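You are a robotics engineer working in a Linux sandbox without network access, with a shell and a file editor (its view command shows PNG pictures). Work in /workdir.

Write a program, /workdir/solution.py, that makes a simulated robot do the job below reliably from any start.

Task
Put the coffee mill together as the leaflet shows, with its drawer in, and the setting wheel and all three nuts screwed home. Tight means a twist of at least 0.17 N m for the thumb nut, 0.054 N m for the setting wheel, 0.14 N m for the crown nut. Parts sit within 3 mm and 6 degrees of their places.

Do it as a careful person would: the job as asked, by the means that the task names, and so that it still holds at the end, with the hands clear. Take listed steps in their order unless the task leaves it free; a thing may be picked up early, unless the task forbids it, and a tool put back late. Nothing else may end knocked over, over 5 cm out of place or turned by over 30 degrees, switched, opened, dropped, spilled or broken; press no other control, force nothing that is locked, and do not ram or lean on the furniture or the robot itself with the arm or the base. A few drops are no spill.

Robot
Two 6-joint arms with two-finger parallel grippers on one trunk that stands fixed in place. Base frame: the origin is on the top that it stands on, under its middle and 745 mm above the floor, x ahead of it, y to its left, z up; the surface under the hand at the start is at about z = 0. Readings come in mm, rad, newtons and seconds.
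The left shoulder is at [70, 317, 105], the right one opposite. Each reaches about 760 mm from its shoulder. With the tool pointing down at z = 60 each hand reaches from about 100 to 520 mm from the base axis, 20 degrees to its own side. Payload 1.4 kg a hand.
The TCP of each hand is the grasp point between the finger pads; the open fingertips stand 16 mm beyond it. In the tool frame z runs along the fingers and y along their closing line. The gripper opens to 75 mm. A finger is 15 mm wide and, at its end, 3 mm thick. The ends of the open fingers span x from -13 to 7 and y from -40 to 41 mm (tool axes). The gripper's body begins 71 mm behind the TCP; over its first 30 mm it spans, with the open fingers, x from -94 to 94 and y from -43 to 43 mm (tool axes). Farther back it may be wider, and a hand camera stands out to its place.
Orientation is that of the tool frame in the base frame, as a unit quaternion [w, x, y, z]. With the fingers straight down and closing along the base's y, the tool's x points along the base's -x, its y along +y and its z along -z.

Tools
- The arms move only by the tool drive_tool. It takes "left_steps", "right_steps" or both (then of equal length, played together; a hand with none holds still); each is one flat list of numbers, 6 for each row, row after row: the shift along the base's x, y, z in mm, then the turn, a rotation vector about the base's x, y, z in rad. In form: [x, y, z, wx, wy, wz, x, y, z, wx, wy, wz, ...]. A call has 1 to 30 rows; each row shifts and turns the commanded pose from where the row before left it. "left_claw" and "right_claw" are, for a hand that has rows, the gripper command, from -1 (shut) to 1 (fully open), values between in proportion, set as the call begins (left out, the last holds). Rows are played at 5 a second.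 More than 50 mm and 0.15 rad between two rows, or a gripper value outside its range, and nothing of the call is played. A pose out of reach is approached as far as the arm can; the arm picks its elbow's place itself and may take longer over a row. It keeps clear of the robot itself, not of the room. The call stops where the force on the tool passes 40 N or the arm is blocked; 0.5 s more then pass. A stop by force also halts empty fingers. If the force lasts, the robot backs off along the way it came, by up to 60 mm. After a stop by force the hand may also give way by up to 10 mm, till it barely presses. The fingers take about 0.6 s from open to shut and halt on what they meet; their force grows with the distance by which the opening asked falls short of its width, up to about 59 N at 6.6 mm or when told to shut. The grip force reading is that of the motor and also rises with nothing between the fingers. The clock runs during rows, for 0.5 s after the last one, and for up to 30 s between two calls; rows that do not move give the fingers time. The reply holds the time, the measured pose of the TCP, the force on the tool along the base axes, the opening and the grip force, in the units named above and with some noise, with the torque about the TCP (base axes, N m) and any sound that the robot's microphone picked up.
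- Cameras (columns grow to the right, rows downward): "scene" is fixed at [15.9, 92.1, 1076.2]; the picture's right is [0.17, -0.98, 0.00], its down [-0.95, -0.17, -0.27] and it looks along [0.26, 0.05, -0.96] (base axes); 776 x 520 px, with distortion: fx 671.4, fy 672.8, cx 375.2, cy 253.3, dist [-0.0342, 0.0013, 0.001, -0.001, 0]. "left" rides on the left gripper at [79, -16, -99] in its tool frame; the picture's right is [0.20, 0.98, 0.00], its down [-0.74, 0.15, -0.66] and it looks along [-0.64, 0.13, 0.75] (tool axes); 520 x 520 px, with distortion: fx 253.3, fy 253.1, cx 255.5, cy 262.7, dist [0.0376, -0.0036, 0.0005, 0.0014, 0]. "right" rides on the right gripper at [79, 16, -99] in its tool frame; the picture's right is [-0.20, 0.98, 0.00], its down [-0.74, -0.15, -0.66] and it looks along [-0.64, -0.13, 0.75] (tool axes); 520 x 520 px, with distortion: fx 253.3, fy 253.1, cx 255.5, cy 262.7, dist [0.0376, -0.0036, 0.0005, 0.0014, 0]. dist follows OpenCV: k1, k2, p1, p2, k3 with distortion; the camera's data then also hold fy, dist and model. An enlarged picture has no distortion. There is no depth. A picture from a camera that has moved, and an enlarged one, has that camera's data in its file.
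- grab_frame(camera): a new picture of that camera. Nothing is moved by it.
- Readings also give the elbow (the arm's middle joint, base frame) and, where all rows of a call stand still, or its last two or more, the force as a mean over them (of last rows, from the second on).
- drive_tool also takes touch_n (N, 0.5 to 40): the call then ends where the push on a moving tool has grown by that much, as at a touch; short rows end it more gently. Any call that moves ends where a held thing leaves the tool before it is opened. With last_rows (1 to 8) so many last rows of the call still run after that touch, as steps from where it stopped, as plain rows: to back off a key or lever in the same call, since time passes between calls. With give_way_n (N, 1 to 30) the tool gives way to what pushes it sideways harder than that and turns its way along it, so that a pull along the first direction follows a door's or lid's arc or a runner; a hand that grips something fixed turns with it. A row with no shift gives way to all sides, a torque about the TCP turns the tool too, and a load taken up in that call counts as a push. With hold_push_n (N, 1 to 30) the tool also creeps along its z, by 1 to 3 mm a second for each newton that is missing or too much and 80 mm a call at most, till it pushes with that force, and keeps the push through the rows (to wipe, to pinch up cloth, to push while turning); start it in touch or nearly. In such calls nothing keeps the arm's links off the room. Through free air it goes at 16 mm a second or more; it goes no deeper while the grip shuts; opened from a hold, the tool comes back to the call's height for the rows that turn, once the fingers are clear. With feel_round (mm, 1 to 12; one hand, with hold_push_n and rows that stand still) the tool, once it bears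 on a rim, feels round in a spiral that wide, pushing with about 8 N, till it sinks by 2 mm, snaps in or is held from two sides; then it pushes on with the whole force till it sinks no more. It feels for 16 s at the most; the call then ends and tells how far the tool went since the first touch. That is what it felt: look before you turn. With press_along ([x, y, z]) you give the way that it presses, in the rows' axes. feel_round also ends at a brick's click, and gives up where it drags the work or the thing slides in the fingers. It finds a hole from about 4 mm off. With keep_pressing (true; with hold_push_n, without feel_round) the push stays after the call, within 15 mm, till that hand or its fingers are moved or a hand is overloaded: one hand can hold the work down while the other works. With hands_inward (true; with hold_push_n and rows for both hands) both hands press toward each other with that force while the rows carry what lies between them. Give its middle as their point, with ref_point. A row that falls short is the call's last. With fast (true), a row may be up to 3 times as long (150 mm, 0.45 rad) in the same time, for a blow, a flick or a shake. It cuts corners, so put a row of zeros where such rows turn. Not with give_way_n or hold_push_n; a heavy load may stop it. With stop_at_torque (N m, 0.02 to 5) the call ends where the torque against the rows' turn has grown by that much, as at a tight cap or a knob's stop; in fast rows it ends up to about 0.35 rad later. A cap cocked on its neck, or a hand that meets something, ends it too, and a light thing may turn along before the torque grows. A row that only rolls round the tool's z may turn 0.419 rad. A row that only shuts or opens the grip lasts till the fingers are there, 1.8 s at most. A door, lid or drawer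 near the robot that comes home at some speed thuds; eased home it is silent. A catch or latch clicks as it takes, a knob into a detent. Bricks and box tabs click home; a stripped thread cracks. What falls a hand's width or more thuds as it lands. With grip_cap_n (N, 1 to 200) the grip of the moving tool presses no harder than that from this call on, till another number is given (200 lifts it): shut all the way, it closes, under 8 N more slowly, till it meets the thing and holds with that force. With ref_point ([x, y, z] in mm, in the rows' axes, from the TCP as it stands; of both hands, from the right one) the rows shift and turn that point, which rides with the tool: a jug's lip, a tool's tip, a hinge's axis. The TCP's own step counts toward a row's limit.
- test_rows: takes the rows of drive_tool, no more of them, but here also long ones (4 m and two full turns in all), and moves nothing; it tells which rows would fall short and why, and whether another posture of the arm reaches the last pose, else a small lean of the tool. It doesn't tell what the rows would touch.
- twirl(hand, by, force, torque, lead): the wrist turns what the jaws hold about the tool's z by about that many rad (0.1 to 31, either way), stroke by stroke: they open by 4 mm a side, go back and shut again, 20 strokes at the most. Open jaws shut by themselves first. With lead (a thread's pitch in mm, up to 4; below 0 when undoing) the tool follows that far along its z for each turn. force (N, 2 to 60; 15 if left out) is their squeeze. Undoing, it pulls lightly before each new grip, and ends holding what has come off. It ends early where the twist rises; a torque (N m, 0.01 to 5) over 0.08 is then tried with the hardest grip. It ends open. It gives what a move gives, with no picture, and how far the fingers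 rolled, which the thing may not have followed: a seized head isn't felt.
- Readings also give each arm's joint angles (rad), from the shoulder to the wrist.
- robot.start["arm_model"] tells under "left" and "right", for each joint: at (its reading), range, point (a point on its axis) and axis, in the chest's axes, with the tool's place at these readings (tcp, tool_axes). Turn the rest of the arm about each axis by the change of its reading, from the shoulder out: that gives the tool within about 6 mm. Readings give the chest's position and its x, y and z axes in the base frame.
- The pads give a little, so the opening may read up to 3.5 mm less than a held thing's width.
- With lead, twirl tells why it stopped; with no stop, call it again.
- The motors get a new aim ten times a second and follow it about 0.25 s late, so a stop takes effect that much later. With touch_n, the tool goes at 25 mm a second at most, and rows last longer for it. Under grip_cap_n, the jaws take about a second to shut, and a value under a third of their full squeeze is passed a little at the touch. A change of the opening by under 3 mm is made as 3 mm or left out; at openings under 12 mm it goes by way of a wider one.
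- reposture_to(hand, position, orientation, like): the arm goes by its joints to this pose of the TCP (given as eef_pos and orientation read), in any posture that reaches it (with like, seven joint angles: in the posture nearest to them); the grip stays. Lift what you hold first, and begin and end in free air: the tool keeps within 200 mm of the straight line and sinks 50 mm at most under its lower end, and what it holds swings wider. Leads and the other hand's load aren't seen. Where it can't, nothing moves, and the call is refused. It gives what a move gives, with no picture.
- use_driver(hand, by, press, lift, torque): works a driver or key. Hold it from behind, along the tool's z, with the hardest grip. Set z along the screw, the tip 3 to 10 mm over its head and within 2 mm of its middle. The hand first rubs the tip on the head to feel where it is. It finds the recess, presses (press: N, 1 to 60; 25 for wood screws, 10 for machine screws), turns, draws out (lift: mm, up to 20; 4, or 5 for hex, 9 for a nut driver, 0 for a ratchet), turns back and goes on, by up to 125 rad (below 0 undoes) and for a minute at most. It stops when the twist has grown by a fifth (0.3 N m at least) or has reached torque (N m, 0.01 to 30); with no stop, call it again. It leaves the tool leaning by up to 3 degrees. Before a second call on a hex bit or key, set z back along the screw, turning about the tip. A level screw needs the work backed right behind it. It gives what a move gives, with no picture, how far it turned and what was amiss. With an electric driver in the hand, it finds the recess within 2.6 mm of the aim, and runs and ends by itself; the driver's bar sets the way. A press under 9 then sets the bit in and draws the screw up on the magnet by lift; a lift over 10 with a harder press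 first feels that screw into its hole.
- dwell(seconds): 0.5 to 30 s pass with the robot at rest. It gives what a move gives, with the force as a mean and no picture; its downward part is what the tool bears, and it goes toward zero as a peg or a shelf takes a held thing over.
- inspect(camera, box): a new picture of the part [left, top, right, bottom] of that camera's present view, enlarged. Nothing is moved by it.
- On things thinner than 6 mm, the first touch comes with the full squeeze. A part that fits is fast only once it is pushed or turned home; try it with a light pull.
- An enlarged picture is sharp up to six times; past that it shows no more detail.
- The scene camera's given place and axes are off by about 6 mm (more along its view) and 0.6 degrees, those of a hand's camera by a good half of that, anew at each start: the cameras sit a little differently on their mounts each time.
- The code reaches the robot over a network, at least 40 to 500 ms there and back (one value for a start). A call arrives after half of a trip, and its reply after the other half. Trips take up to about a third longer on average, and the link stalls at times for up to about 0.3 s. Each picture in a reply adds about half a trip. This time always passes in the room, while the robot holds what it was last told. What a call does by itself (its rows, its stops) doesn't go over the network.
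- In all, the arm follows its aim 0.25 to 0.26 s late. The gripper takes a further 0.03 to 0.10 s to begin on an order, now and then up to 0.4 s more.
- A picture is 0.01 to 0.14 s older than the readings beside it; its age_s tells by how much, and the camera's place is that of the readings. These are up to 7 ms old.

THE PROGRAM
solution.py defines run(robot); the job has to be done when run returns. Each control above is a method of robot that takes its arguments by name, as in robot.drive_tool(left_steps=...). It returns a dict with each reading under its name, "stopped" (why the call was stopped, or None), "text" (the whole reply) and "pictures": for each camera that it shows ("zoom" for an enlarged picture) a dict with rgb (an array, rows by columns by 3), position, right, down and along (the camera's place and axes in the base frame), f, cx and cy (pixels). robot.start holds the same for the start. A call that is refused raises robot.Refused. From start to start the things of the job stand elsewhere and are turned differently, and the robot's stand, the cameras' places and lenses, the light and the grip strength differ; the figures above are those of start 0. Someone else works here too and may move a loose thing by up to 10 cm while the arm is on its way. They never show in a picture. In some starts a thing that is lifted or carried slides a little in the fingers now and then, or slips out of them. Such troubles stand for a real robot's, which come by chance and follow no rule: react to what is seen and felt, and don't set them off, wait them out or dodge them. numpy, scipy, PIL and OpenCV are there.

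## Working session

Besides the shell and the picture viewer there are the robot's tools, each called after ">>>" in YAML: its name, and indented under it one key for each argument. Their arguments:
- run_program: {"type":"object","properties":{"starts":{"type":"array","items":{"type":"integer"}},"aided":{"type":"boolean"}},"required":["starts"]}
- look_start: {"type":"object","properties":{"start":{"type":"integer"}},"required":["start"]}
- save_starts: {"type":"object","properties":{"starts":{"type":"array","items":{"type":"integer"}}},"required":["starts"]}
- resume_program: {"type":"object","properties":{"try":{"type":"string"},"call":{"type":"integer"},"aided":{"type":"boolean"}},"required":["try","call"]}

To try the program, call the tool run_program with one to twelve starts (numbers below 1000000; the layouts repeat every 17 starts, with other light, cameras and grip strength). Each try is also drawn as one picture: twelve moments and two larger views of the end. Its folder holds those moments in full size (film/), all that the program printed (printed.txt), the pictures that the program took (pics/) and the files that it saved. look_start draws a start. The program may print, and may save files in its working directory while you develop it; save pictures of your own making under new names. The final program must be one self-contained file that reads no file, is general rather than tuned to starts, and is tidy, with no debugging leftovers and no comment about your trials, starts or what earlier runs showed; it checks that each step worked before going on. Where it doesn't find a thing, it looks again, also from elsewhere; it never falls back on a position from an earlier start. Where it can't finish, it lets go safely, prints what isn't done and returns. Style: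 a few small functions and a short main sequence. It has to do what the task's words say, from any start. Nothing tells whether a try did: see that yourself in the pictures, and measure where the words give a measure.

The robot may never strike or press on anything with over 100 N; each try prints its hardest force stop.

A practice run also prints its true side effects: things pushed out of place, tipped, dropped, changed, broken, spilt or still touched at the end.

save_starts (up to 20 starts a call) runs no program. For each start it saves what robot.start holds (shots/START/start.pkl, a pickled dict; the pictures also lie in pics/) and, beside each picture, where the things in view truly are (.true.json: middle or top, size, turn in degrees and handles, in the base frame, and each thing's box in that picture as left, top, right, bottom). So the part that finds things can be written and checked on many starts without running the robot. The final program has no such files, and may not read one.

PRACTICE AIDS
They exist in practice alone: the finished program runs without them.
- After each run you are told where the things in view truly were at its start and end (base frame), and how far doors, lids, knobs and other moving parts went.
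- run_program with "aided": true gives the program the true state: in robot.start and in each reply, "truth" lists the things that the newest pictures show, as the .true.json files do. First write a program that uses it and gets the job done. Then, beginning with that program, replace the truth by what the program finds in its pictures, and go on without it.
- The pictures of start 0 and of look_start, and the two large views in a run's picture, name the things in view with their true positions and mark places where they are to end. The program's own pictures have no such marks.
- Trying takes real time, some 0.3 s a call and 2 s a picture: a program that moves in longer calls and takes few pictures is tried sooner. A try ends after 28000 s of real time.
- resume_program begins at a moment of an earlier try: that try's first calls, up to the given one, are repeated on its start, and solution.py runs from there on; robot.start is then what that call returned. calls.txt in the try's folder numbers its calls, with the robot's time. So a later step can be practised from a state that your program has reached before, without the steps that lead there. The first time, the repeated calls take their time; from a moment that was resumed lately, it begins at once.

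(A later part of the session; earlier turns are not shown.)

>>> resume_program:
  try: "034_start9"
  call: 785
  aided: true

```text
start 9: the program ran to its end; ended at 1587 s after 88 calls; force stops 0; side effects: none; picture: runs/035_start9/film.png
truly, at the start (base frame, mm): mill box middle [298.0, 214.0, 69.0], turned -80.0 degrees; grounds drawer middle [275.0, 508.0, 29.0], turned -87.0 degrees; burr seat middle [288.0, 375.0, 21.0], turned 3.0 degrees; burr ring middle [417.0, 449.0, 18.0], turned -87.0 degrees; burr spindle middle [426.0, 374.0, 64.0], turned -87.0 degrees; bean hopper middle [424.0, -169.0, 24.0], turned -89.0 degrees; brass pillar middle [417.0, 551.0, 33.0], turned -87.0 degrees; brass pillar middle [419.0, 506.0, 33.0], turned -87.0 degrees; bearing bridge middle [392.0, -79.0, 19.0], turned 1.0 degrees; thrust washer middle [257.0, -81.0, 18.0], turned -89.0 degrees; mill crank middle [330.0, -17.0, 34.0], turned 1.0 degrees; thumb nut middle [243.0, -142.0, 14.0], turned -89.0 degrees; thumb nut middle [244.0, -197.0, 14.0], turned -89.0 degrees; setting wheel middle [308.0, -136.0, 13.0], turned -89.0 degrees; crown nut middle [309.0, -196.0, 17.0], turned -89.0 degrees; crank board middle [343.0, -105.0, 8.0], turned -89.0 degrees
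truly, at the end (base frame, mm): mill box middle [203.0, 138.0, 69.0], turned -105.0 degrees; grounds drawer middle [189.0, 142.0, 31.0], turned -105.0 degrees; burr seat middle [211.0, 136.0, 66.0], turned -105.0 degrees; burr ring middle [211.0, 136.0, 77.0], turned 168.0 degrees; burr spindle middle [211.0, 136.0, 111.0], turned -103.0 degrees; bean hopper middle [211.0, 135.0, 97.0], turned -104.0 degrees; brass pillar middle [225.0, 184.0, 92.0], turned -166.0 degrees; brass pillar middle [198.0, 88.0, 92.0], turned -173.0 degrees; bearing bridge middle [211.0, 136.0, 120.0], turned -105.0 degrees; thrust washer middle [211.0, 136.0, 125.0], turned -81.0 degrees; mill crank middle [334.0, -17.0, 34.0], turned 1.0 degrees; thumb nut middle [224.0, 184.0, 129.0], turned -40.0 degrees; thumb nut middle [198.0, 88.0, 129.0], turned -42.0 degrees; setting wheel middle [211.0, 136.0, 133.0], turned 38.0 degrees; crown nut middle [312.0, -194.0, 17.0], turned -90.0 degrees; crank board middle [346.0, -104.0, 8.0], turned -90.0 degrees
```

```bash
cd /workdir; cut -c1-200 runs/035_start9/out.txt
```

```text
[7 t=1408] 0 False wheel -151.0 spindle -1.0 ([131.0, 141.0], [59.0, 162.0]) [-1.1  -0.8   7.6   0.23 -0.01  0.06] ([202.0, 138.0, 69.0], -105.0)
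[13 t=1420] 1 False wheel -149.0 spindle -1.0 ([130.0, 140.0], [59.0, 162.0]) [-3.4  -0.3   6.5   0.13 -0.03  0.04] ([202.0, 138.0, 69.0], -105.0)
[13 t=1420] saved w1 call 798
[19 t=1432] 2 False wheel -150.0 spindle -1.0 ([129.0, 139.0], [59.0, 162.0]) [-2.9   0.5   6.1   0.1  -0.02  0.03] ([202.0, 138.0, 69.0], -105.0)
[25 t=1444] 3 False wheel -150.0 spindle -2.0 ([129.0, 139.0], [59.0, 162.0]) [-2.5   1.1   5.9   0.13  0.03  0.02] ([202.0, 138.0, 69.0], -105.0)
[25 t=1444] saved w3 call 810
[31 t=1457] 4 False wheel -149.0 spindle -30.0 ([128.0, 138.0], [59.0, 162.0]) [-2.1   1.5   4.9   0.14  0.07  0.01] ([202.0, 138.0, 69.0], -105.0)
[37 t=1470] 5 False wheel -150.0 spindle -144.0 ([128.0, 138.0], [59.0, 162.0]) [-2.4  -1.    6.9   0.21  0.1   0.05] ([202.0, 138.0, 69.0], -105.0)
[37 t=1470] saved w5 call 822
[43 t=1484] 6 False wheel -149.0 spindle -149.0 ([128.0, 138.0], [59.0, 162.0]) [-3.    0.9   6.8   0.15  0.02  0.05] ([202.0, 138.0, 69.0], -105.0)
[49 t=1498] 7 False wheel -150.0 spindle -150.0 ([128.0, 138.0], [59.0, 162.0]) [-2.4   0.    7.1   0.13  0.    0.06] ([203.0, 138.0, 69.0], -105.0)
[49 t=1498] saved w7 call 834
[57 t=1514] 8 False wheel -149.0 spindle -141.0 ([128.0, 138.0], [59.0, 162.0]) [-2.4   0.6   9.8   0.2   0.08  0.1 ] ([203.0, 138.0, 69.0], -105.0)
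[64 t=1530] 9 False wheel -149.0 spindle -150.0 ([128.0, 138.0], [59.0, 162.0]) [-2.3  -0.6   8.5   0.25 -0.05  0.05] ([203.0, 138.0, 69.0], -105.0)
[64 t=1530] saved w9 call 849
[70 t=1544] 10 False wheel -150.0 spindle -150.0 ([128.0, 138.0], [59.0, 162.0]) [-2.8   0.2   7.1   0.16  0.03  0.05] ([203.0, 138.0, 69.0], -105.0)
[76 t=1558] 11 False wheel -150.0 spindle -149.0 ([128.0, 138.0], [59.0, 162.0]) [-0.9  -0.2   8.3   0.15  0.03  0.07] ([203.0, 138.0, 69.0], -105.0)
[76 t=1558] saved w11 call 861
[82 t=1572] 12 False wheel -149.0 spindle -150.0 ([128.0, 138.0], [59.0, 162.0]) [-1.1  -1.3   6.8   0.19 -0.01  0.1 ] ([203.0, 138.0, 69.0], -105.0)
[88 t=1586] 13 False wheel -150.0 spindle -150.0 ([128.0, 138.0], [59.0, 162.0]) [-1.4   1.    6.2   0.16  0.08  0.05] ([203.0, 138.0, 69.0], -105.0)
[88 t=1586] saved w13 call 873
```

```bash
cd /workdir && wc -l src/*.py dev/*.py && cat src/a_geometry.py src/b_models.py
```

```text
   163 src/a_geometry.py
    82 src/b_models.py
   188 src/c_vision.py
   240 src/d_arm.py
    64 src/e_calibration.py
    75 src/f_parts.py
   451 src/g_work.py
    30 dev/armerr.py
    73 dev/base.py
    29 dev/cal1.py
    36 dev/cal2.py
    41 dev/cal3.py
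     9 dev/calls.py
    25 dev/core.py
    30 dev/errfit.py
    50 dev/finger.py
     5 dev/forces.py
    13 dev/fric.py
    77 dev/harness.py
    21 dev/lib.py
    47 dev/measure.py
    29 dev/param.py
    20 dev/spy.py
    24 dev/t.py
     7 dev/t2.py
  1829 total
"""Assembles the coffee mill in the order of its leaflet.

The arms' readings are a few degrees off, so everything is placed by sight: models of the parts are fitted to the
edges in the pictures, and the held part is steered until it lies over its place. Lengths are in mm.
"""
import cv2
import numpy as np
from scipy.linalg import block_diag
from scipy.spatial.transform import Rotation


# ---------------------------------------------------------------- poses

def turn(vector):
    """The pose that turns by a rotation vector (rad)."""
    pose = np.eye(4)
    pose[:3, :3] = cv2.Rodrigues(np.asarray(vector, float))[0]
    return pose


def at(x=0, y=0, z=0, yaw=0):
    """An upright pose; yaw in degrees."""
    pose = turn([0, 0, np.radians(yaw)])
    pose[:3, 3] = x, y, z
    return pose


def pitch(degrees):
    return turn([0, np.radians(degrees), 0])


def roll(degrees):
    return turn([np.radians(degrees), 0, 0])


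def frame(axes, origin):
    pose = at(*origin)
    pose[:3, :3] = Rotation.from_matrix(np.transpose(axes)).as_matrix()
    return pose


def pointing(x, y, z, heading=0, lean=0):
    """A tool pose with the fingers down, their tips leaning out along the heading."""
    return at(x, y, z, heading) @ pitch(180 - lean)


def inv(pose):
    return np.linalg.inv(pose)


def apply(pose, points):
    return np.asarray(points, float) @ pose[:3, :3].T + pose[:3, 3]


def nudge(pose, step):
    """Shifts a pose by step[:3] and turns it about its own origin by step[3:], both in the outer axes."""
    moved = turn(step[3:]) @ pose
    moved[:3, 3] = pose[:3, 3] + step[:3]
    return moved


def gap(start, end):
    """The step that nudges one pose onto another."""
    return np.r_[end[:3, 3] - start[:3, 3], Rotation.from_matrix(end[:3, :3] @ start[:3, :3].T).as_rotvec()]


def twist_at(axes, origin, point):
    """How a nudge along and about the axes at an origin shows as a nudge at another point."""
    return np.block([[axes, np.cross(axes.T, point - origin).T], [np.zeros((3, 3)), axes]])


def yaw_of(pose):
    return np.degrees(np.arctan2(pose[1, 0] - pose[0, 1], pose[0, 0] + pose[1, 1]))


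def upright(pose):
    return at(*pose[:3, 3], yaw_of(pose))


def heading_of(tool):
    return yaw_of(tool @ pitch(180))


def tilt_of(pose):
    return np.degrees(np.arccos(np.clip(pose[2, 2], -1, 1)))


def wrap(angle, period=360):
    return (angle + period / 2) % period - period / 2


def norm(vector):
    return np.linalg.norm(vector, axis=-1)


def unit(vector):
    return vector / norm(vector)[..., None]


# ---------------------------------------------------------------- meshes

class Mesh:
    """Quads and the edges between them; each edge is (vertex, vertex, quad, quad)."""

    def __init__(self, points, quads, edges):
        self.points, self.quads, self.edges = points, quads, edges
        corners = points[quads]
        normals = np.cross(corners[:, 2] - corners[:, 0], corners[:, 3] - corners[:, 1])
        self.normals = normals / (norm(normals)[:, None] + 1e-12)
        self.sharp = (self.normals[edges[:, 2]] * self.normals[edges[:, 3]]).sum(1) < 0.8

    def __add__(self, other):
        shift = [len(self.points)] * 2 + [len(self.quads)] * 2
        return Mesh(np.vstack([self.points, other.points]), np.vstack([self.quads, other.quads + shift[0]]),
                    np.vstack([self.edges, other.edges + shift]))

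    def moved(self, pose):
        return Mesh(apply(pose, self.points), self.quads, self.edges)


def loft(rings):
    """The skin over a sequence of counterclockwise rings of points."""
    rings = np.asarray(rings, float)
    index = np.arange(rings.shape[0] * rings.shape[1]).reshape(rings.shape[:2])
    after, before = np.roll(index, -1, 1), np.roll(index, 1, 1)
    quads = np.stack([index[:-1], after[:-1], after[1:], index[1:]], -1)
    around = np.stack([index[1:-1], after[1:-1], index[:-2], index[1:-1]], -1)
    along = np.stack([index[:-1], index[1:], before[:-1], index[:-1]], -1)
    return Mesh(rings.reshape(-1, 3), quads.reshape(-1, 4), np.vstack([around.reshape(-1, 4), along.reshape(-1, 4)]))


def lathe(*profile, x=0, y=0, sides=32):
    """A solid of revolution from (radius, z) pairs that run upward on its outside."""
    angle = np.arange(sides) * 2 * np.pi / sides
    return loft([np.c_[x + r * np.cos(angle), y + r * np.sin(angle), np.full(sides, z)] for r, z in profile])


def outline(x0, x1, y0, y1, z, corner):
    """A rectangle with rounded corners as a ring of points."""
    centres = [(x1 - corner, y1 - corner), (x0 + corner, y1 - corner), (x0 + corner, y0 + corner),
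               (x1 - corner, y0 + corner)]
    arc = np.radians([0, 22.5, 45, 67.5, 90] if corner else [45])
    return np.array([(x + corner * np.cos(a + k * np.pi / 2), y + corner * np.sin(a + k * np.pi / 2), z)
                     for k, (x, y) in enumerate(centres) for a in arc])


def solid(*rings):
    """A loft that is closed at both ends."""
    first, last = (np.zeros_like(ring, float) + np.mean(ring, 0) for ring in (rings[0], rings[-1]))
    return loft([first, *rings, last])


def block(x0, x1, y0, y1, z0, z1, corner=0, bevel=0):
    """A block with rounded upright edges and a bevel round its top."""
    rings = [outline(x0, x1, y0, y1, z, corner) for z in (z0, z1 - bevel)]
    if bevel:
        rings.append(outline(x0 + bevel, x1 - bevel, y0 + bevel, y1 - bevel, z1, corner))
    return solid(*rings)


def hole(radius, z, x=0, y=0, sides=24):
    """The mouth of a hole in an upward face."""
    return lathe((radius + 0.05, z + 0.02), (radius, z + 0.02), (radius, z), x=x, y=y, sides=sides)


# ---------------------------------------------------------------- the parts, each with its origin on its axis, at its foot

def tube(inner, outer, height, sides=32):
    return lathe((inner, 0), (outer, 0), (outer, height), (inner, height), (inner, 0), (outer, 0), sides=sides)


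def stud(x):
    return lathe((3, 61), (3, 62), (2.95, 136.5), (2, 137.5), (0, 137.5), x=x, sides=16)


MESHES = {
    "box": block(-72, 72, -85, 68, 0, 10, bevel=3) + block(-65.8, 65.8, -63.8, 63.8, 52, 62, 4)
    + block(-60.8, -41.5, -60, 60, 10, 52) + block(41.5, 60.8, -60, 60, 10, 52) + block(-41.5, 41.5, 50, 59, 10, 52)
    + hole(19, 62, sides=32) + stud(-50) + stud(50),
    "drawer": block(-45.8, 45.8, -5.8, 0, 0.3, 40.5) + block(-39.8, -36, 0, 98, 0, 35) + block(36, 39.8, 0, 98, 0, 35)
    + block(-37, 37, 97.5, 101.5, 0, 34.5) + block(-36, 36, 0, 97.5, 0, 3)
    + lathe((4, -1), (4, 0), (4, 6.5), (7.5, 7.5), (9, 16.5), (6, 20.4), (0, 20.4), sides=20).moved(
        at(0, -5.8, 21.5) @ roll(90)),
    "seat": block(-60.8, 60.8, -30.8, 30.8, 0, 5, 5.5) + lathe((30.5, 4), (30.5, 5), (30.5, 9), (28.3, 9), (26.3, 7), (26.3, 5), (0, 5))
    + hole(3.75, 5, -50) + hole(3.75, 5, 50) + hole(4.5, 5) + hole(4.5, 5, 0, -12.5) + hole(4.5, 5, 0, 12.5),
    "ring": lathe((16.5, 0), (26, 0), (26, 19), (25, 20), (20.5, 20), (16.5, 0), (26, 0)),
    "spindle": lathe((0, 0), (14.6, 0), (7.7, 19), (5, 19), (5, 56.2), (4.8, 56.2), (4.8, 71.3), (5, 71.3), (5, 73.4),
                     (0, 73.4), sides=24)
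    + block(-3.5, 3.5, -3.5, 3.5, 73.4, 82.7, bevel=1) + lathe((2.8, 82), (2.8, 91.8), (2, 93), (0, 93), sides=16),
    "hopper": lathe((26.6, 0), (30.2, 0), (30.2, 9), (41.5, 32), (38.2, 32), (26.6, 9), (21, 9), (21, 6), (26.6, 6),
                    (26.6, 0), (30.2, 0), sides=40),
    "pillar": tube(3.5, 7, 50.7, 24),
    "bridge": block(-60.8, 60.8, -9.8, 9.8, 0, 6, 4.4) + hole(3.7, 6, -50) + hole(3.7, 6, 50) + hole(5.6, 6),
    "nut": lathe((3.3, 0), (8, 0), (8, 3), (12.5, 3), (12.5, 12), (3.3, 12), (3.3, 0), (8, 0)),
    "washer": tube(5.5, 11, 4),
    "wheel": tube(5.4, 17, 10),
    "crank": block(-9.9, 9.9, -9.9, 9.9, 0, 8.8, 3.8) + block(9, 85, -5.5, 5.5, 0, 4.9) + block(-30, -9, -5.5, 5.5, 0, 4.9)
    + hole(5.6, 8.8, sides=4).moved(at(yaw=45)) + lathe((0, 0), (12, 0), (12, 11), (9, 14), (0, 14), x=-35.7)
    + lathe((7, 4), (7, 4.9), (12, 20), (12.1, 29.8), (7, 36), (0, 36), x=76.2, sides=24),
    "crown": lathe((0, 0), (7.5, 0), (7.5, 3), (11, 3), (11, 12), (9.3, 12), (8.5, 14), (6.8, 15.6), (4, 16.7), (0, 17)),
    "board": block(-120, 120, -135, 135, 0, 8, bevel=1.5),
}

# Sections of a finger: z in the tool frame, its span along x, and its faces' distances from the opening.
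FINGER = [(-55, -64.2, 9.3, 3.4, 22.8), (-40, -54.7, 9.2, 2.5, 16.9), (-22, -37.2, 9.1, 1.05, 9.4),
          (-8, -24.8, 8.2, 0.2, 5.2), (4, -13.7, 7.9, -0.45, 3.6), (14.5, -4.1, 7.3, -0.4, 1.7), (16, -2.4, 4.7, 0.1, 1.7)]
PALM = block(-90, 11, -60, 60, -78, -55) + lathe((0, -170), (30, -170), (30, -78), (0, -78), x=-44, sides=12)
TRUNK = lathe((0, 0), (50, 0), (50, 60), (30, 60), (30, 900), (0, 900), sides=12)


def fingers(opening):
    first, second = (solid(*[outline(back, front, *sorted(side * (opening / 2 + np.array(faces))), z, 0)
                             for z, back, front, *faces in FINGER]) for side in (1, -1))
    return first + second


def hand_points(opening):
    """Points on the side of the hand that faces the work: its fingers, its body and its camera."""
    body = [(x, y, -71) for x in range(-94, 40, 22) for y in (-44, -22, 0, 22, 44)]
    camera = [(x, y, z) for x, z in ((55, -80), (75, -75), (95, -88), (110, -110)) for y in (-35, -12, 12, 35)]
    return np.vstack([fingers(opening).points, body, camera])


class Relief:
    """How high things stand on the table, each widened by a margin."""

    CELL, CELLS = 3, 640

    def __init__(self, meshes, margin):
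        quads = np.vstack([mesh.points[mesh.quads] for mesh in meshes])
        heights = np.zeros((self.CELLS, self.CELLS), np.float32)
        for quad in quads[np.argsort(quads[..., 2].max(1))]:
            cv2.fillConvexPoly(heights, self.cells(quad), quad[:, 2].max())
        size = 2 * round(margin / self.CELL) + 1
        self.heights = cv2.dilate(heights, cv2.getStructuringElement(cv2.MORPH_ELLIPSE, (size, size)))

    def cells(self, points):
        return np.clip(np.rint(points[:, :2] / self.CELL + self.CELLS / 2), 0, self.CELLS - 1).astype(np.int32)

    def under(self, points):
        return self.heights[tuple(self.cells(points).T[::-1])]

    def depth(self, points):
        """How deep the deepest of the points lies in the things."""
        return (self.under(points) - points[:, 2]).max()
```

```bash
cd /workdir && cat src/c_vision.py src/d_arm.py
```

```text
# ---------------------------------------------------------------- fitting models to pictures

class View:
    """An undistorted picture, with the pose of its camera."""

    def __init__(self, picture, pose):
        self.rgb, self.pose = picture["rgb"], pose
        self.f, self.centre = picture["f"], np.array([picture["cx"], picture["cy"]])
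        self.size = np.array(self.rgb.shape[1::-1])
        self.smooth = cv2.GaussianBlur(np.log(self.rgb.astype(np.float32) + 30), (0, 0), 0.9)
        self.maps = {}

    def pixels(self, points):
        local = apply(inv(self.pose), points)
        return self.f * local[..., :2] / np.maximum(local[..., 2:], 1e-3) + self.centre

    def holds(self, pixels, margin=3):
        return ((pixels > margin) & (pixels < self.size - 1 - margin)).all(-1)

    def on_plane(self, pixels, z):
        rays = np.insert((pixels - self.centre) / self.f, 2, 1, axis=-1) @ self.pose[:3, :3].T
        return self.pose[:3, 3] + rays * (z - self.pose[2, 3]) / rays[..., 2:]

    def hidden(self, points, meshes):
        """Which of the points lie behind a face of the meshes."""
        eye = self.pose[:3, 3]
        rays = (points - eye) * (1 - 0.7 / norm(points - eye))[:, None]
        hidden = np.zeros(len(points), bool)
        pixels = self.pixels(points)
        for mesh in meshes:
            corners = self.pixels(mesh.points)
            near = np.flatnonzero(~hidden & (pixels >= corners.min(0)).all(1) & (pixels <= corners.max(0)).all(1))
            if not len(near):
                continue
            depth = ((mesh.points[mesh.quads[:, 0]] - eye) * mesh.normals).sum(1)
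            quads = mesh.points[mesh.quads[depth < 0]] - eye
            sides = np.cross(quads, np.roll(quads, -1, 1))
            behind = rays[near] @ mesh.normals[depth < 0].T < depth[depth < 0]
            for k in range(4):
                behind &= rays[near] @ sides[:, k].T <= 1e-6
            hidden[near] = behind.any(1)
        return hidden

    def contour(self, mesh, others=(), spacing=5):
        """Points along the visible edges of a mesh, and the edges' directions."""
        eye = self.pose[:3, 3]
        front = ((mesh.points[mesh.quads[:, 0]] - eye) * mesh.normals).sum(1) < 0
        left, right = front[mesh.edges[:, 2]], front[mesh.edges[:, 3]]
        edges = mesh.edges[(left != right) | (mesh.sharp & left)]
        start, run = mesh.points[edges[:, 0]], mesh.points[edges[:, 1]] - mesh.points[edges[:, 0]]
        middle = start + run / 2 - eye
        lengths = self.f * norm(np.cross(run, middle)) / norm(middle) ** 2 / spacing
        ends = np.cumsum(lengths)
        marks = np.arange(0.5, min(ends[-1], 9000))
        edge = np.searchsorted(ends, marks)
        points = start[edge] + run[edge] * (1 - (ends[edge] - marks) / lengths[edge])[:, None]
        keep = self.holds(self.pixels(points))
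        keep[keep] = ~self.hidden(points[keep], [mesh, *others])
        return points[keep], (run[edge] / norm(run[edge])[:, None])[keep]

    def normals(self, points, directions):
        along = self.pixels(points + 0.05 * directions) - self.pixels(points)
        return along[..., ::-1] * [-1, 1] / (norm(along)[..., None] + 1e-12)

    def edges_across(self, pixels, normals, reach):
        """Offsets and strengths (0 to 1) of the clearest edges along each normal."""
        steps = np.arange(-reach - 2, reach + 3)
        lines = pixels[:, None] + steps[:, None] * normals[:, None]
        profile = sum(cv2.remap(self.smooth, (lines + side * normals[:, None, ::-1] * [1, -1]).astype(np.float32),
                                None, cv2.INTER_LINEAR, borderMode=cv2.BORDER_REPLICATE) for side in (-2, 0, 2)) / 3
        slope = norm(profile[:, 2:] - profile[:, :-2])
        before, here, after = slope[:, :-2], slope[:, 1:-1], slope[:, 2:]
        offsets = steps[2:-2] + 0.5 * (after - before) / np.maximum(2 * here - before - after, 1e-6)
        peaks = np.where((here >= before) & (here > after), here, 0)
        best = np.argsort(-peaks, 1)[:, :4]
        peaks = np.take_along_axis(peaks, best, 1)
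        strength = peaks ** 2 / (peaks ** 2 + 0.06 ** 2) * np.sqrt(peaks / (peaks[:, :1] + 1e-9))
        return np.clip(np.take_along_axis(offsets, best, 1), -reach - 1, reach + 1), strength

    def edge_maps(self, blur):
        """For eight directions, how near each pixel is to an edge of that direction, less what clutter would give."""
        if blur not in self.maps:
            image = cv2.GaussianBlur(self.smooth, (0, 0), 0.8)
            dx, dy = (cv2.Sobel(image, cv2.CV_32F, *order) for order in ((1, 0), (0, 1)))
            channel = np.argmax(dx * dx + dy * dy, 2)[..., None]
            dx, dy = (np.take_along_axis(d, channel, 2)[..., 0] for d in (dx, dy))
            edges = cv2.Canny((dx * 1000).astype(np.int16), (dy * 1000).astype(np.int16), 70, 150, L2gradient=True) > 0
            angle = np.degrees(np.arctan2(dy, dx))
            maps = []
            for k in range(8):
                off = ~(edges & (abs(wrap(angle - 22.5 * k, 180)) < 22))
                near = np.exp(-0.5 * (np.minimum(cv2.distanceTransform(off.astype(np.uint8), cv2.DIST_L2, 3), 99)
                                      / blur) ** 2)
                maps.append(near - 0.7 * cv2.blur(near, (int(10 * blur), int(10 * blur))))
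            self.maps[blur] = np.array(maps)
        return self.maps[blur]

    def match(self, points, directions, shifts, blur):
        """How well a contour lies on the picture's edges when shifted by each of the shifts."""
        normals = self.normals(points, directions)
        bins = np.round(np.degrees(np.arctan2(normals[:, 1], normals[:, 0])) / 22.5).astype(int) % 8
        to_local = self.pose[:3, :3].astype(np.float32)
        local = ((points - self.pose[:3, 3]) @ to_local)[None] + (shifts @ to_local)[:, None]
        pixels = np.rint(self.f * local[..., :2] / np.maximum(local[..., 2:], 1) + self.centre).astype(int)
        u, v = np.moveaxis(np.clip(pixels, 0, self.size - 1), -1, 0)
        return (self.edge_maps(blur)[bins, v, u] * self.holds(pixels)).sum(1)


def edge_terms(view, mesh, others, reach):
    """Contour points, how their pixel offsets depend on their shifts, and the edges near them."""
    points, directions = view.contour(mesh, others)
    if not len(points):
        return points, points, np.zeros((0, 4)), np.zeros((0, 4))
    pixels, normals = view.pixels(points), view.normals(points, directions)
    depth = apply(inv(view.pose), points)[:, 2:]
    pull = np.c_[normals * view.f, -(normals * (pixels - view.centre)).sum(1)] / depth @ view.pose[:3, :3].T
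    return points, pull, *view.edges_across(pixels, normals, reach)


def settle_edges(slopes, offsets, strengths, stiffness, rest, widths):
    """The step that brings the contour points onto edges, held by a spring toward the step `rest`."""
    step = np.zeros(slopes.shape[1])
    for width in widths:
        misses = offsets - (slopes @ step)[:, None]
        weights = strengths * np.exp(-0.5 * (misses / width) ** 2)
        weights /= (weights.sum(1, keepdims=True) + 0.15) * 8 * width ** 2
        firmness = slopes.T @ (slopes * weights.sum(1)[:, None]) + stiffness
        step = np.linalg.solve(firmness, slopes.T @ (weights * offsets).sum(1) + stiffness @ rest)
    support = (strengths * (abs(offsets - (slopes @ step)[:, None]) < 1.6)).max(1)
    return step, support, firmness


class Guess:
    """A mesh at a pose that may be off by `slack` along and about the axes (mm, degrees).

    A fit refines the pose and sets `support`, the share of the visible contour that lies on edges, `seen`, the number
    of contour points, and `firmness`, the inverse of the pose's covariance.
    """

    def __init__(self, mesh, pose, slack, axes=np.eye(3)):
        self.mesh, self.pose, self.first = mesh, pose, pose
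        turned = np.kron(np.eye(2), axes)
        self.stiffness = turned @ np.diag(1 / np.r_[slack[:3], np.radians(slack[3:])] ** 2) @ turned.T
        self.support, self.seen, self.firmness = 0.0, 0, self.stiffness


def fit(views, guesses, others=(), reaches=(12, 5, 3)):
    """Fits meshes to the edges in pictures, and returns the first. Further views move a little to agree with the first."""
    eyes = [Guess(None, view.pose, [1e-3] * 6 if view is views[0] else [2, 2, 2, 0.3, 0.3, 0.3]) for view in views]
    unknowns = guesses + eyes
    for reach in reaches:
        placed, terms = [guess.mesh.moved(guess.pose) for guess in guesses], []
        for eye, view in enumerate(views, len(guesses)):
            for index, mesh in enumerate(placed):
                points, pull, *edges = edge_terms(view, mesh, [*others, *placed[:index], *placed[index + 1:]], reach)
                slopes = np.zeros((len(points), len(unknowns), 6))
                for column, sign in ((index, 1), (eye, -1)):
                    slopes[:, column] = sign * np.c_[pull, np.cross(points - unknowns[column].pose[:3, 3], pull)]
                terms.append((np.full(len(points), index), slopes.reshape(len(points), 6 * len(unknowns)), *edges))
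        owners, *terms = map(np.concatenate, zip(*terms))
        step, support, firmness = settle_edges(
            *terms, block_diag(*[guess.stiffness for guess in unknowns]),
            np.concatenate([gap(guess.pose, guess.first) for guess in unknowns]),
            np.geomspace(reach / 2, max(reach / 6, 0.8), 8))
        for index, guess in enumerate(unknowns):
            own = slice(6 * index, 6 * index + 6)
            guess.pose, guess.firmness, guess.seen = nudge(guess.pose, step[own]), firmness[own, own], sum(owners == index)
            guess.support = support[owners == index].sum() / max(guess.seen, 15)
        for view, eye in zip(views, eyes):
            view.pose = eye.pose
    return guesses[0]


def slide(view, mesh, pose, reach, others=(), axes=None, yaws=(0,)):
    """Shifts a mesh by up to `reach`, across the view or along two axes, and turns it, to where its contour fits best."""
    pixel = norm(pose[:3, 3] - view.pose[:3, 3]) / view.f
    stride = max(2, reach / pixel / 40)
    steps = np.arange(-reach, reach, stride * pixel)
    shifts = np.stack(np.meshgrid(steps, steps), -1).reshape(-1, 2) @ (view.pose if axes is None else axes)[:3, :2].T
    best = (0, pose)
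    for yaw in yaws:
        points, directions = view.contour(mesh.moved(pose @ at(yaw=yaw)), others, spacing=9)
        if len(points) >= 8:
            scores = view.match(points, directions, shifts, 3 if stride < 4 else 5) / len(points)
            best = max(best, (scores.max(), at(*shifts[scores.argmax()]) @ pose @ at(yaw=yaw)), key=lambda pair: pair[0])
    return best[1]


# ---------------------------------------------------------------- the robot

JOINTS = [0, 1, 3, 4, 5, 6]
DOWN = (0, 0, -1)
FULL_OPENING = 75
# A joint rests short of its aim by its friction. Backing each joint off by this much and coming back always leaves
# it short on the same side, so that small corrections are followed.
BACK_OFF = np.radians([1.0, 1.5, 1.5, 1.6, 1.5, 1.5])


class Trouble(Exception):
    """A step didn't work."""


class Link:
    """The robot with its latest readings."""

    def __init__(self, robot):
        self.robot, self.readings = robot, robot.start

    def drive(self, **arguments):
        self.readings = self.robot.drive_tool(**arguments)
        return self.readings["stopped"]


class Arm:
    """An arm's kinematics and moves. Poses and joints are the true ones, as far as `offsets` and `base` tell."""

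    def __init__(self, link, side):
        self.link, self.side = link, side
        model, chest = link.readings["arm_model"][side], np.array(link.readings["chest position"])
        self.rest, self.limits, points, axes = (np.array(model[key])[JOINTS] for key in ("at", "range", "point", "axis"))
        self.foot = points[0, :2] + chest[:2]
        lift = chest - [*self.foot, 0]
        self.points, self.axes = points + lift, axes / norm(axes)[:, None]
        self.tool = frame(model["tool_axes"], model["tcp"] + lift)
        self.offsets, self.base = np.zeros(6), at(*self.foot)

    def reading(self, name):
        return np.array(self.link.readings[f"{self.side}_{name}"])

    def chain(self, joints, base=None):
        """The tool's pose, the joints' axes and a point on each."""
        pose, axes, points = self.base if base is None else base, [], []
        for axis, point, angle in zip(self.axes, self.points, joints - self.rest):
            axes.append(pose[:3, :3] @ axis)
            points.append(apply(pose, point))
            step = turn(axis * angle)
            step[:3, 3] = point - step[:3, :3] @ point
            pose = pose @ step
        return pose @ self.tool, np.array(axes), np.array(points)

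    def forward(self, joints, base=None):
        """The tool's pose and how it moves with each joint."""
        pose, axes, points = self.chain(joints, base)
        return pose, np.vstack([np.cross(axes, pose[:3, 3] - points).T, axes.T])

    def skeleton(self, joints):
        """The centres of balls, about 55 mm in radius, that hold the arm and its hand."""
        pose, _, points = self.chain(joints)
        hand = [(-5, 0, -20), (-44, 0, -80), (-44, 0, -150), (20, 0, -90), (75, 0, -105)]
        return np.vstack([*np.linspace(points[1:3], points[2:4], 5), points[4], apply(pose, hand)])

    def solve(self, pose, joints=None, margin=0.03):
        """The joints that give a pose and keep a margin from their limits, or None."""
        if joints is None:
            bearing = self.bearing(pose)
            swing, spin = self.axes[0, 2] * np.radians([bearing, wrap(bearing - heading_of(pose))])
            joints = np.array([swing, 0.3, 1.5, 1.2, 1.57, spin])
        weights = np.array([1, 1, 1, 200, 200, 200])
        for _ in range(30):
            reached, slopes = self.forward(joints)
            miss, slopes = gap(reached, pose) * weights, slopes * weights[:, None]
            if abs(miss).max() < 0.02:
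                room = np.minimum(joints - self.offsets - self.limits[:, 0], self.limits[:, 1] - joints + self.offsets)
                return joints if room.min() > margin and joints[2] > 0.25 else None
            step = np.linalg.solve(slopes.T @ slopes + 20 * np.eye(6), slopes.T @ miss)
            joints = joints + step * min(1, 0.5 / abs(step).max())
        return None

    def bearing(self, pose):
        return np.degrees(np.arctan2(*(pose[:2, 3] - self.foot)[::-1]))

    def distance(self, pose):
        return norm(pose[:2, 3] - self.foot)

    def spin(self, pose):
        return abs(wrap(heading_of(pose) - self.bearing(pose)))

    def reaches(self, *poses):
        return all(self.spin(pose) < 95 and 140 < self.distance(pose) < 620 and self.solve(pose, margin=0.06) is not None
                   for pose in poses)

    def joints(self):
        pose = at(*self.reading("eef_pos"))
        pose[:3, :3] = Rotation.from_quat(np.roll(self.reading("orientation"), -1)).as_matrix()
        rough = self.reading("joint angles")[JOINTS]
        reached, slopes = self.forward(rough, at(*self.foot))
        slopes, miss = np.vstack([slopes[:3] / 0.1, np.eye(6) / 0.001]), np.r_[gap(reached, pose)[:3] / 0.1, np.zeros(6)]
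        return rough + np.linalg.lstsq(slopes, miss, rcond=None)[0] + self.offsets

    def pose(self):
        return self.forward(self.joints())[0]

    def as_read(self, joints):
        return self.forward(joints - self.offsets, at(*self.foot))[0]

    def opening(self):
        return float(self.reading("grip_width"))

    def follow(self, waypoints, stride=45, fast=False, opening=None, start=None, **options):
        """Goes through joint waypoints, from where it is or from the last one. Returns why it was stopped, or None."""
        joints = self.joints() if start is None else start
        poses, most = [self.as_read(joints)], 0.42 if fast else 0.14
        for waypoint in waypoints:
            for count in range(1, 200):
                leg = [self.as_read(between) for between in np.linspace(joints, waypoint, count + 1)]
                rows = np.array([gap(*pair) for pair in zip(leg, leg[1:])])
                if norm(rows[:, :3]).max() <= stride and norm(rows[:, 3:]).max() <= most:
                    break
            poses, joints = poses + leg[1:], waypoint
        rows = np.array([gap(*pair) for pair in zip(poses, poses[1:])])
        if opening is not None:
            options[f"{self.side}_claw"] = float(np.clip(2 * opening / FULL_OPENING - 1, -1, 1))
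        if fast:
            options["fast"] = True
        for first in range(0, len(rows), 30):
            if stopped := self.link.drive(**{f"{self.side}_steps": rows[first:first + 30].ravel().tolist()}, **options):
                return stopped
            if norm(self.reading("eef_pos") - poses[min(first + 30, len(rows))][:3, 3]) > 35:
                return "it fell short"
        return None

    def path(self, *poses):
        """The joint waypoints of poses that follow on one another."""
        waypoints = [self.joints()]
        for pose in poses:
            waypoints.append(self.solve(pose, waypoints[-1], margin=-0.02))
            if waypoints[-1] is None:
                raise Trouble(f"the {self.side} hand doesn't reach")
        return waypoints[1:]

    def backed_off(self, joints, way=DOWN):
        """Waypoints that come onto the joints as they would when the tool goes a way."""
        rates = np.linalg.solve(self.forward(joints)[1], np.r_[way, 0, 0, 0])
        back = np.clip(joints + np.where(rates > 3e-4, -1, 1) * BACK_OFF, *(self.limits.T + self.offsets))
        return [back, back, joints]

    def aim(self, pose, way=DOWN, tolerance=1.0, tip=np.eye(4)):
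        """Comes onto a pose, again and again, till a tip in the tool's frame is right to a tolerance across a way."""
        for gain in (1, 0.7, 0.5, 0.4, 0.4, 0.4, 0.4, 0.4):
            start = self.pose()
            self.follow(self.backed_off(self.path(nudge(start, gain * gap(start, pose)))[0], way))
            miss = gap(pose @ tip, self.pose() @ tip)[:3]
            if norm(np.cross(miss, way)) < tolerance and abs(miss @ way) < 3:
                break

    def glide(self, pose, **options):
        """Goes straight to a pose."""
        start = self.pose()
        step = gap(start, pose)
        count = int(max(norm(step[:3]) / 20, norm(step[3:]) / 0.14)) + 1
        return self.follow(self.path(*[nudge(start, step * (k + 1) / count) for k in range(count)]), **options)

    def shift(self, x=0, y=0, z=0, **options):
        return self.glide(at(x, y, z) @ self.pose(), **options)

    def raised(self, joints, lift):
        """The joints for the tool lifted by so much; it leans and draws in where it has to."""
        pose = self.forward(joints)[0]
        outward = at(yaw=self.bearing(pose))[:3, :3]
        for lean in range(0, 45, 3):
            inward = min(lean / 30, 1) * (np.clip(self.distance(pose), 150, 440) - self.distance(pose))
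            lifted = nudge(pose, np.r_[outward @ [inward, 0, lift], outward @ [0, np.radians(-lean), 0]])
            if (found := self.solve(lifted, joints, margin=0.05)) is not None:
                return found
        return joints

    def route(self, pose, relief, load=np.zeros((0, 3)), way=DOWN):
        """The waypoints to a pose, as low as the things in the way allow; load holds the points of a held part."""
        start, end = self.joints(), self.solve(pose, margin=0.0)
        if end is None:
            raise Trouble(f"the {self.side} hand doesn't reach")
        steps = np.linspace(start, end, int(abs((end - start) * [14, 10, 10, 6, 6, 5]).max()) + 2)
        outline, poses = np.vstack([hand_points(self.opening()), load]), [self.forward(joints)[0] for joints in steps]
        heights = np.array([pose[2, 3] + max(relief.depth(apply(pose, outline)) + 25, 0) for pose in poses])
        for order in (heights, heights[::-1]):
            order[1:] = np.maximum(order[1:], order[:-1])
        waypoints = [self.raised(joints, height - pose[2, 3]) for joints, pose, height in zip(steps, poses, heights)]
        return waypoints + self.backed_off(end, way)

    def travel(self, waypoints, **options):
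        if stopped := self.follow(waypoints, **options):
            raise Trouble(f"the {self.side} hand was stopped: {stopped}")

    def grip(self, opening, **options):
        self.follow([self.joints()], opening=opening, **options)
        return self.opening()

    def meshes(self):
        pose = self.pose()
        return [fingers(self.opening()).moved(pose), PALM.moved(pose)]


class Camera:
    """A camera on an arm, or a fixed one. `mount` corrects its given pose."""

    def __init__(self, link, name, arm=None):
        self.link, self.name, self.arm = link, name, arm
        self.picture = link.readings["pictures"][name]
        self.given = inv(self.carrier()) @ self.pose_of(self.picture)
        self.mount = np.eye(4)

    @staticmethod
    def pose_of(picture):
        return frame([picture[axis] for axis in ("right", "down", "along")], picture["position"])

    def carrier(self):
        return self.arm.pose() if self.arm else np.eye(4)

    def pose(self):
        return self.carrier() @ self.given @ self.mount

    def look(self, points=None, margin=10, least=0):
        """An enlarged picture of the points and so many mm round them, or of the whole view."""
        size = np.array(self.picture["rgb"].shape[1::-1])
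        middle, half = size / 2, size / 2
        if points is not None:
            local = apply(inv(self.pose()), points)
            local[:, 2] = np.maximum(local[:, 2], 20)
            pixels = self.picture["f"] * local[:, :2] / local[:, 2:] + [self.picture["cx"], self.picture["cy"]]
            low, high = np.clip([pixels.min(0), pixels.max(0)], 0, size)
            scale = self.picture["f"] / local[:, 2].mean()
            needed = np.maximum((high - low) / 2 + margin * scale, least / 2 * scale)
            half = half * np.clip((needed / half).max(), 1 / 6, 1)
            middle = np.clip((low + high) / 2, half, size - half)
        picture = self.link.robot.inspect(camera=self.name, box=[*map(float, middle - half), *map(float, middle + half)])
        return View(picture["pictures"]["zoom"], self.pose())
```

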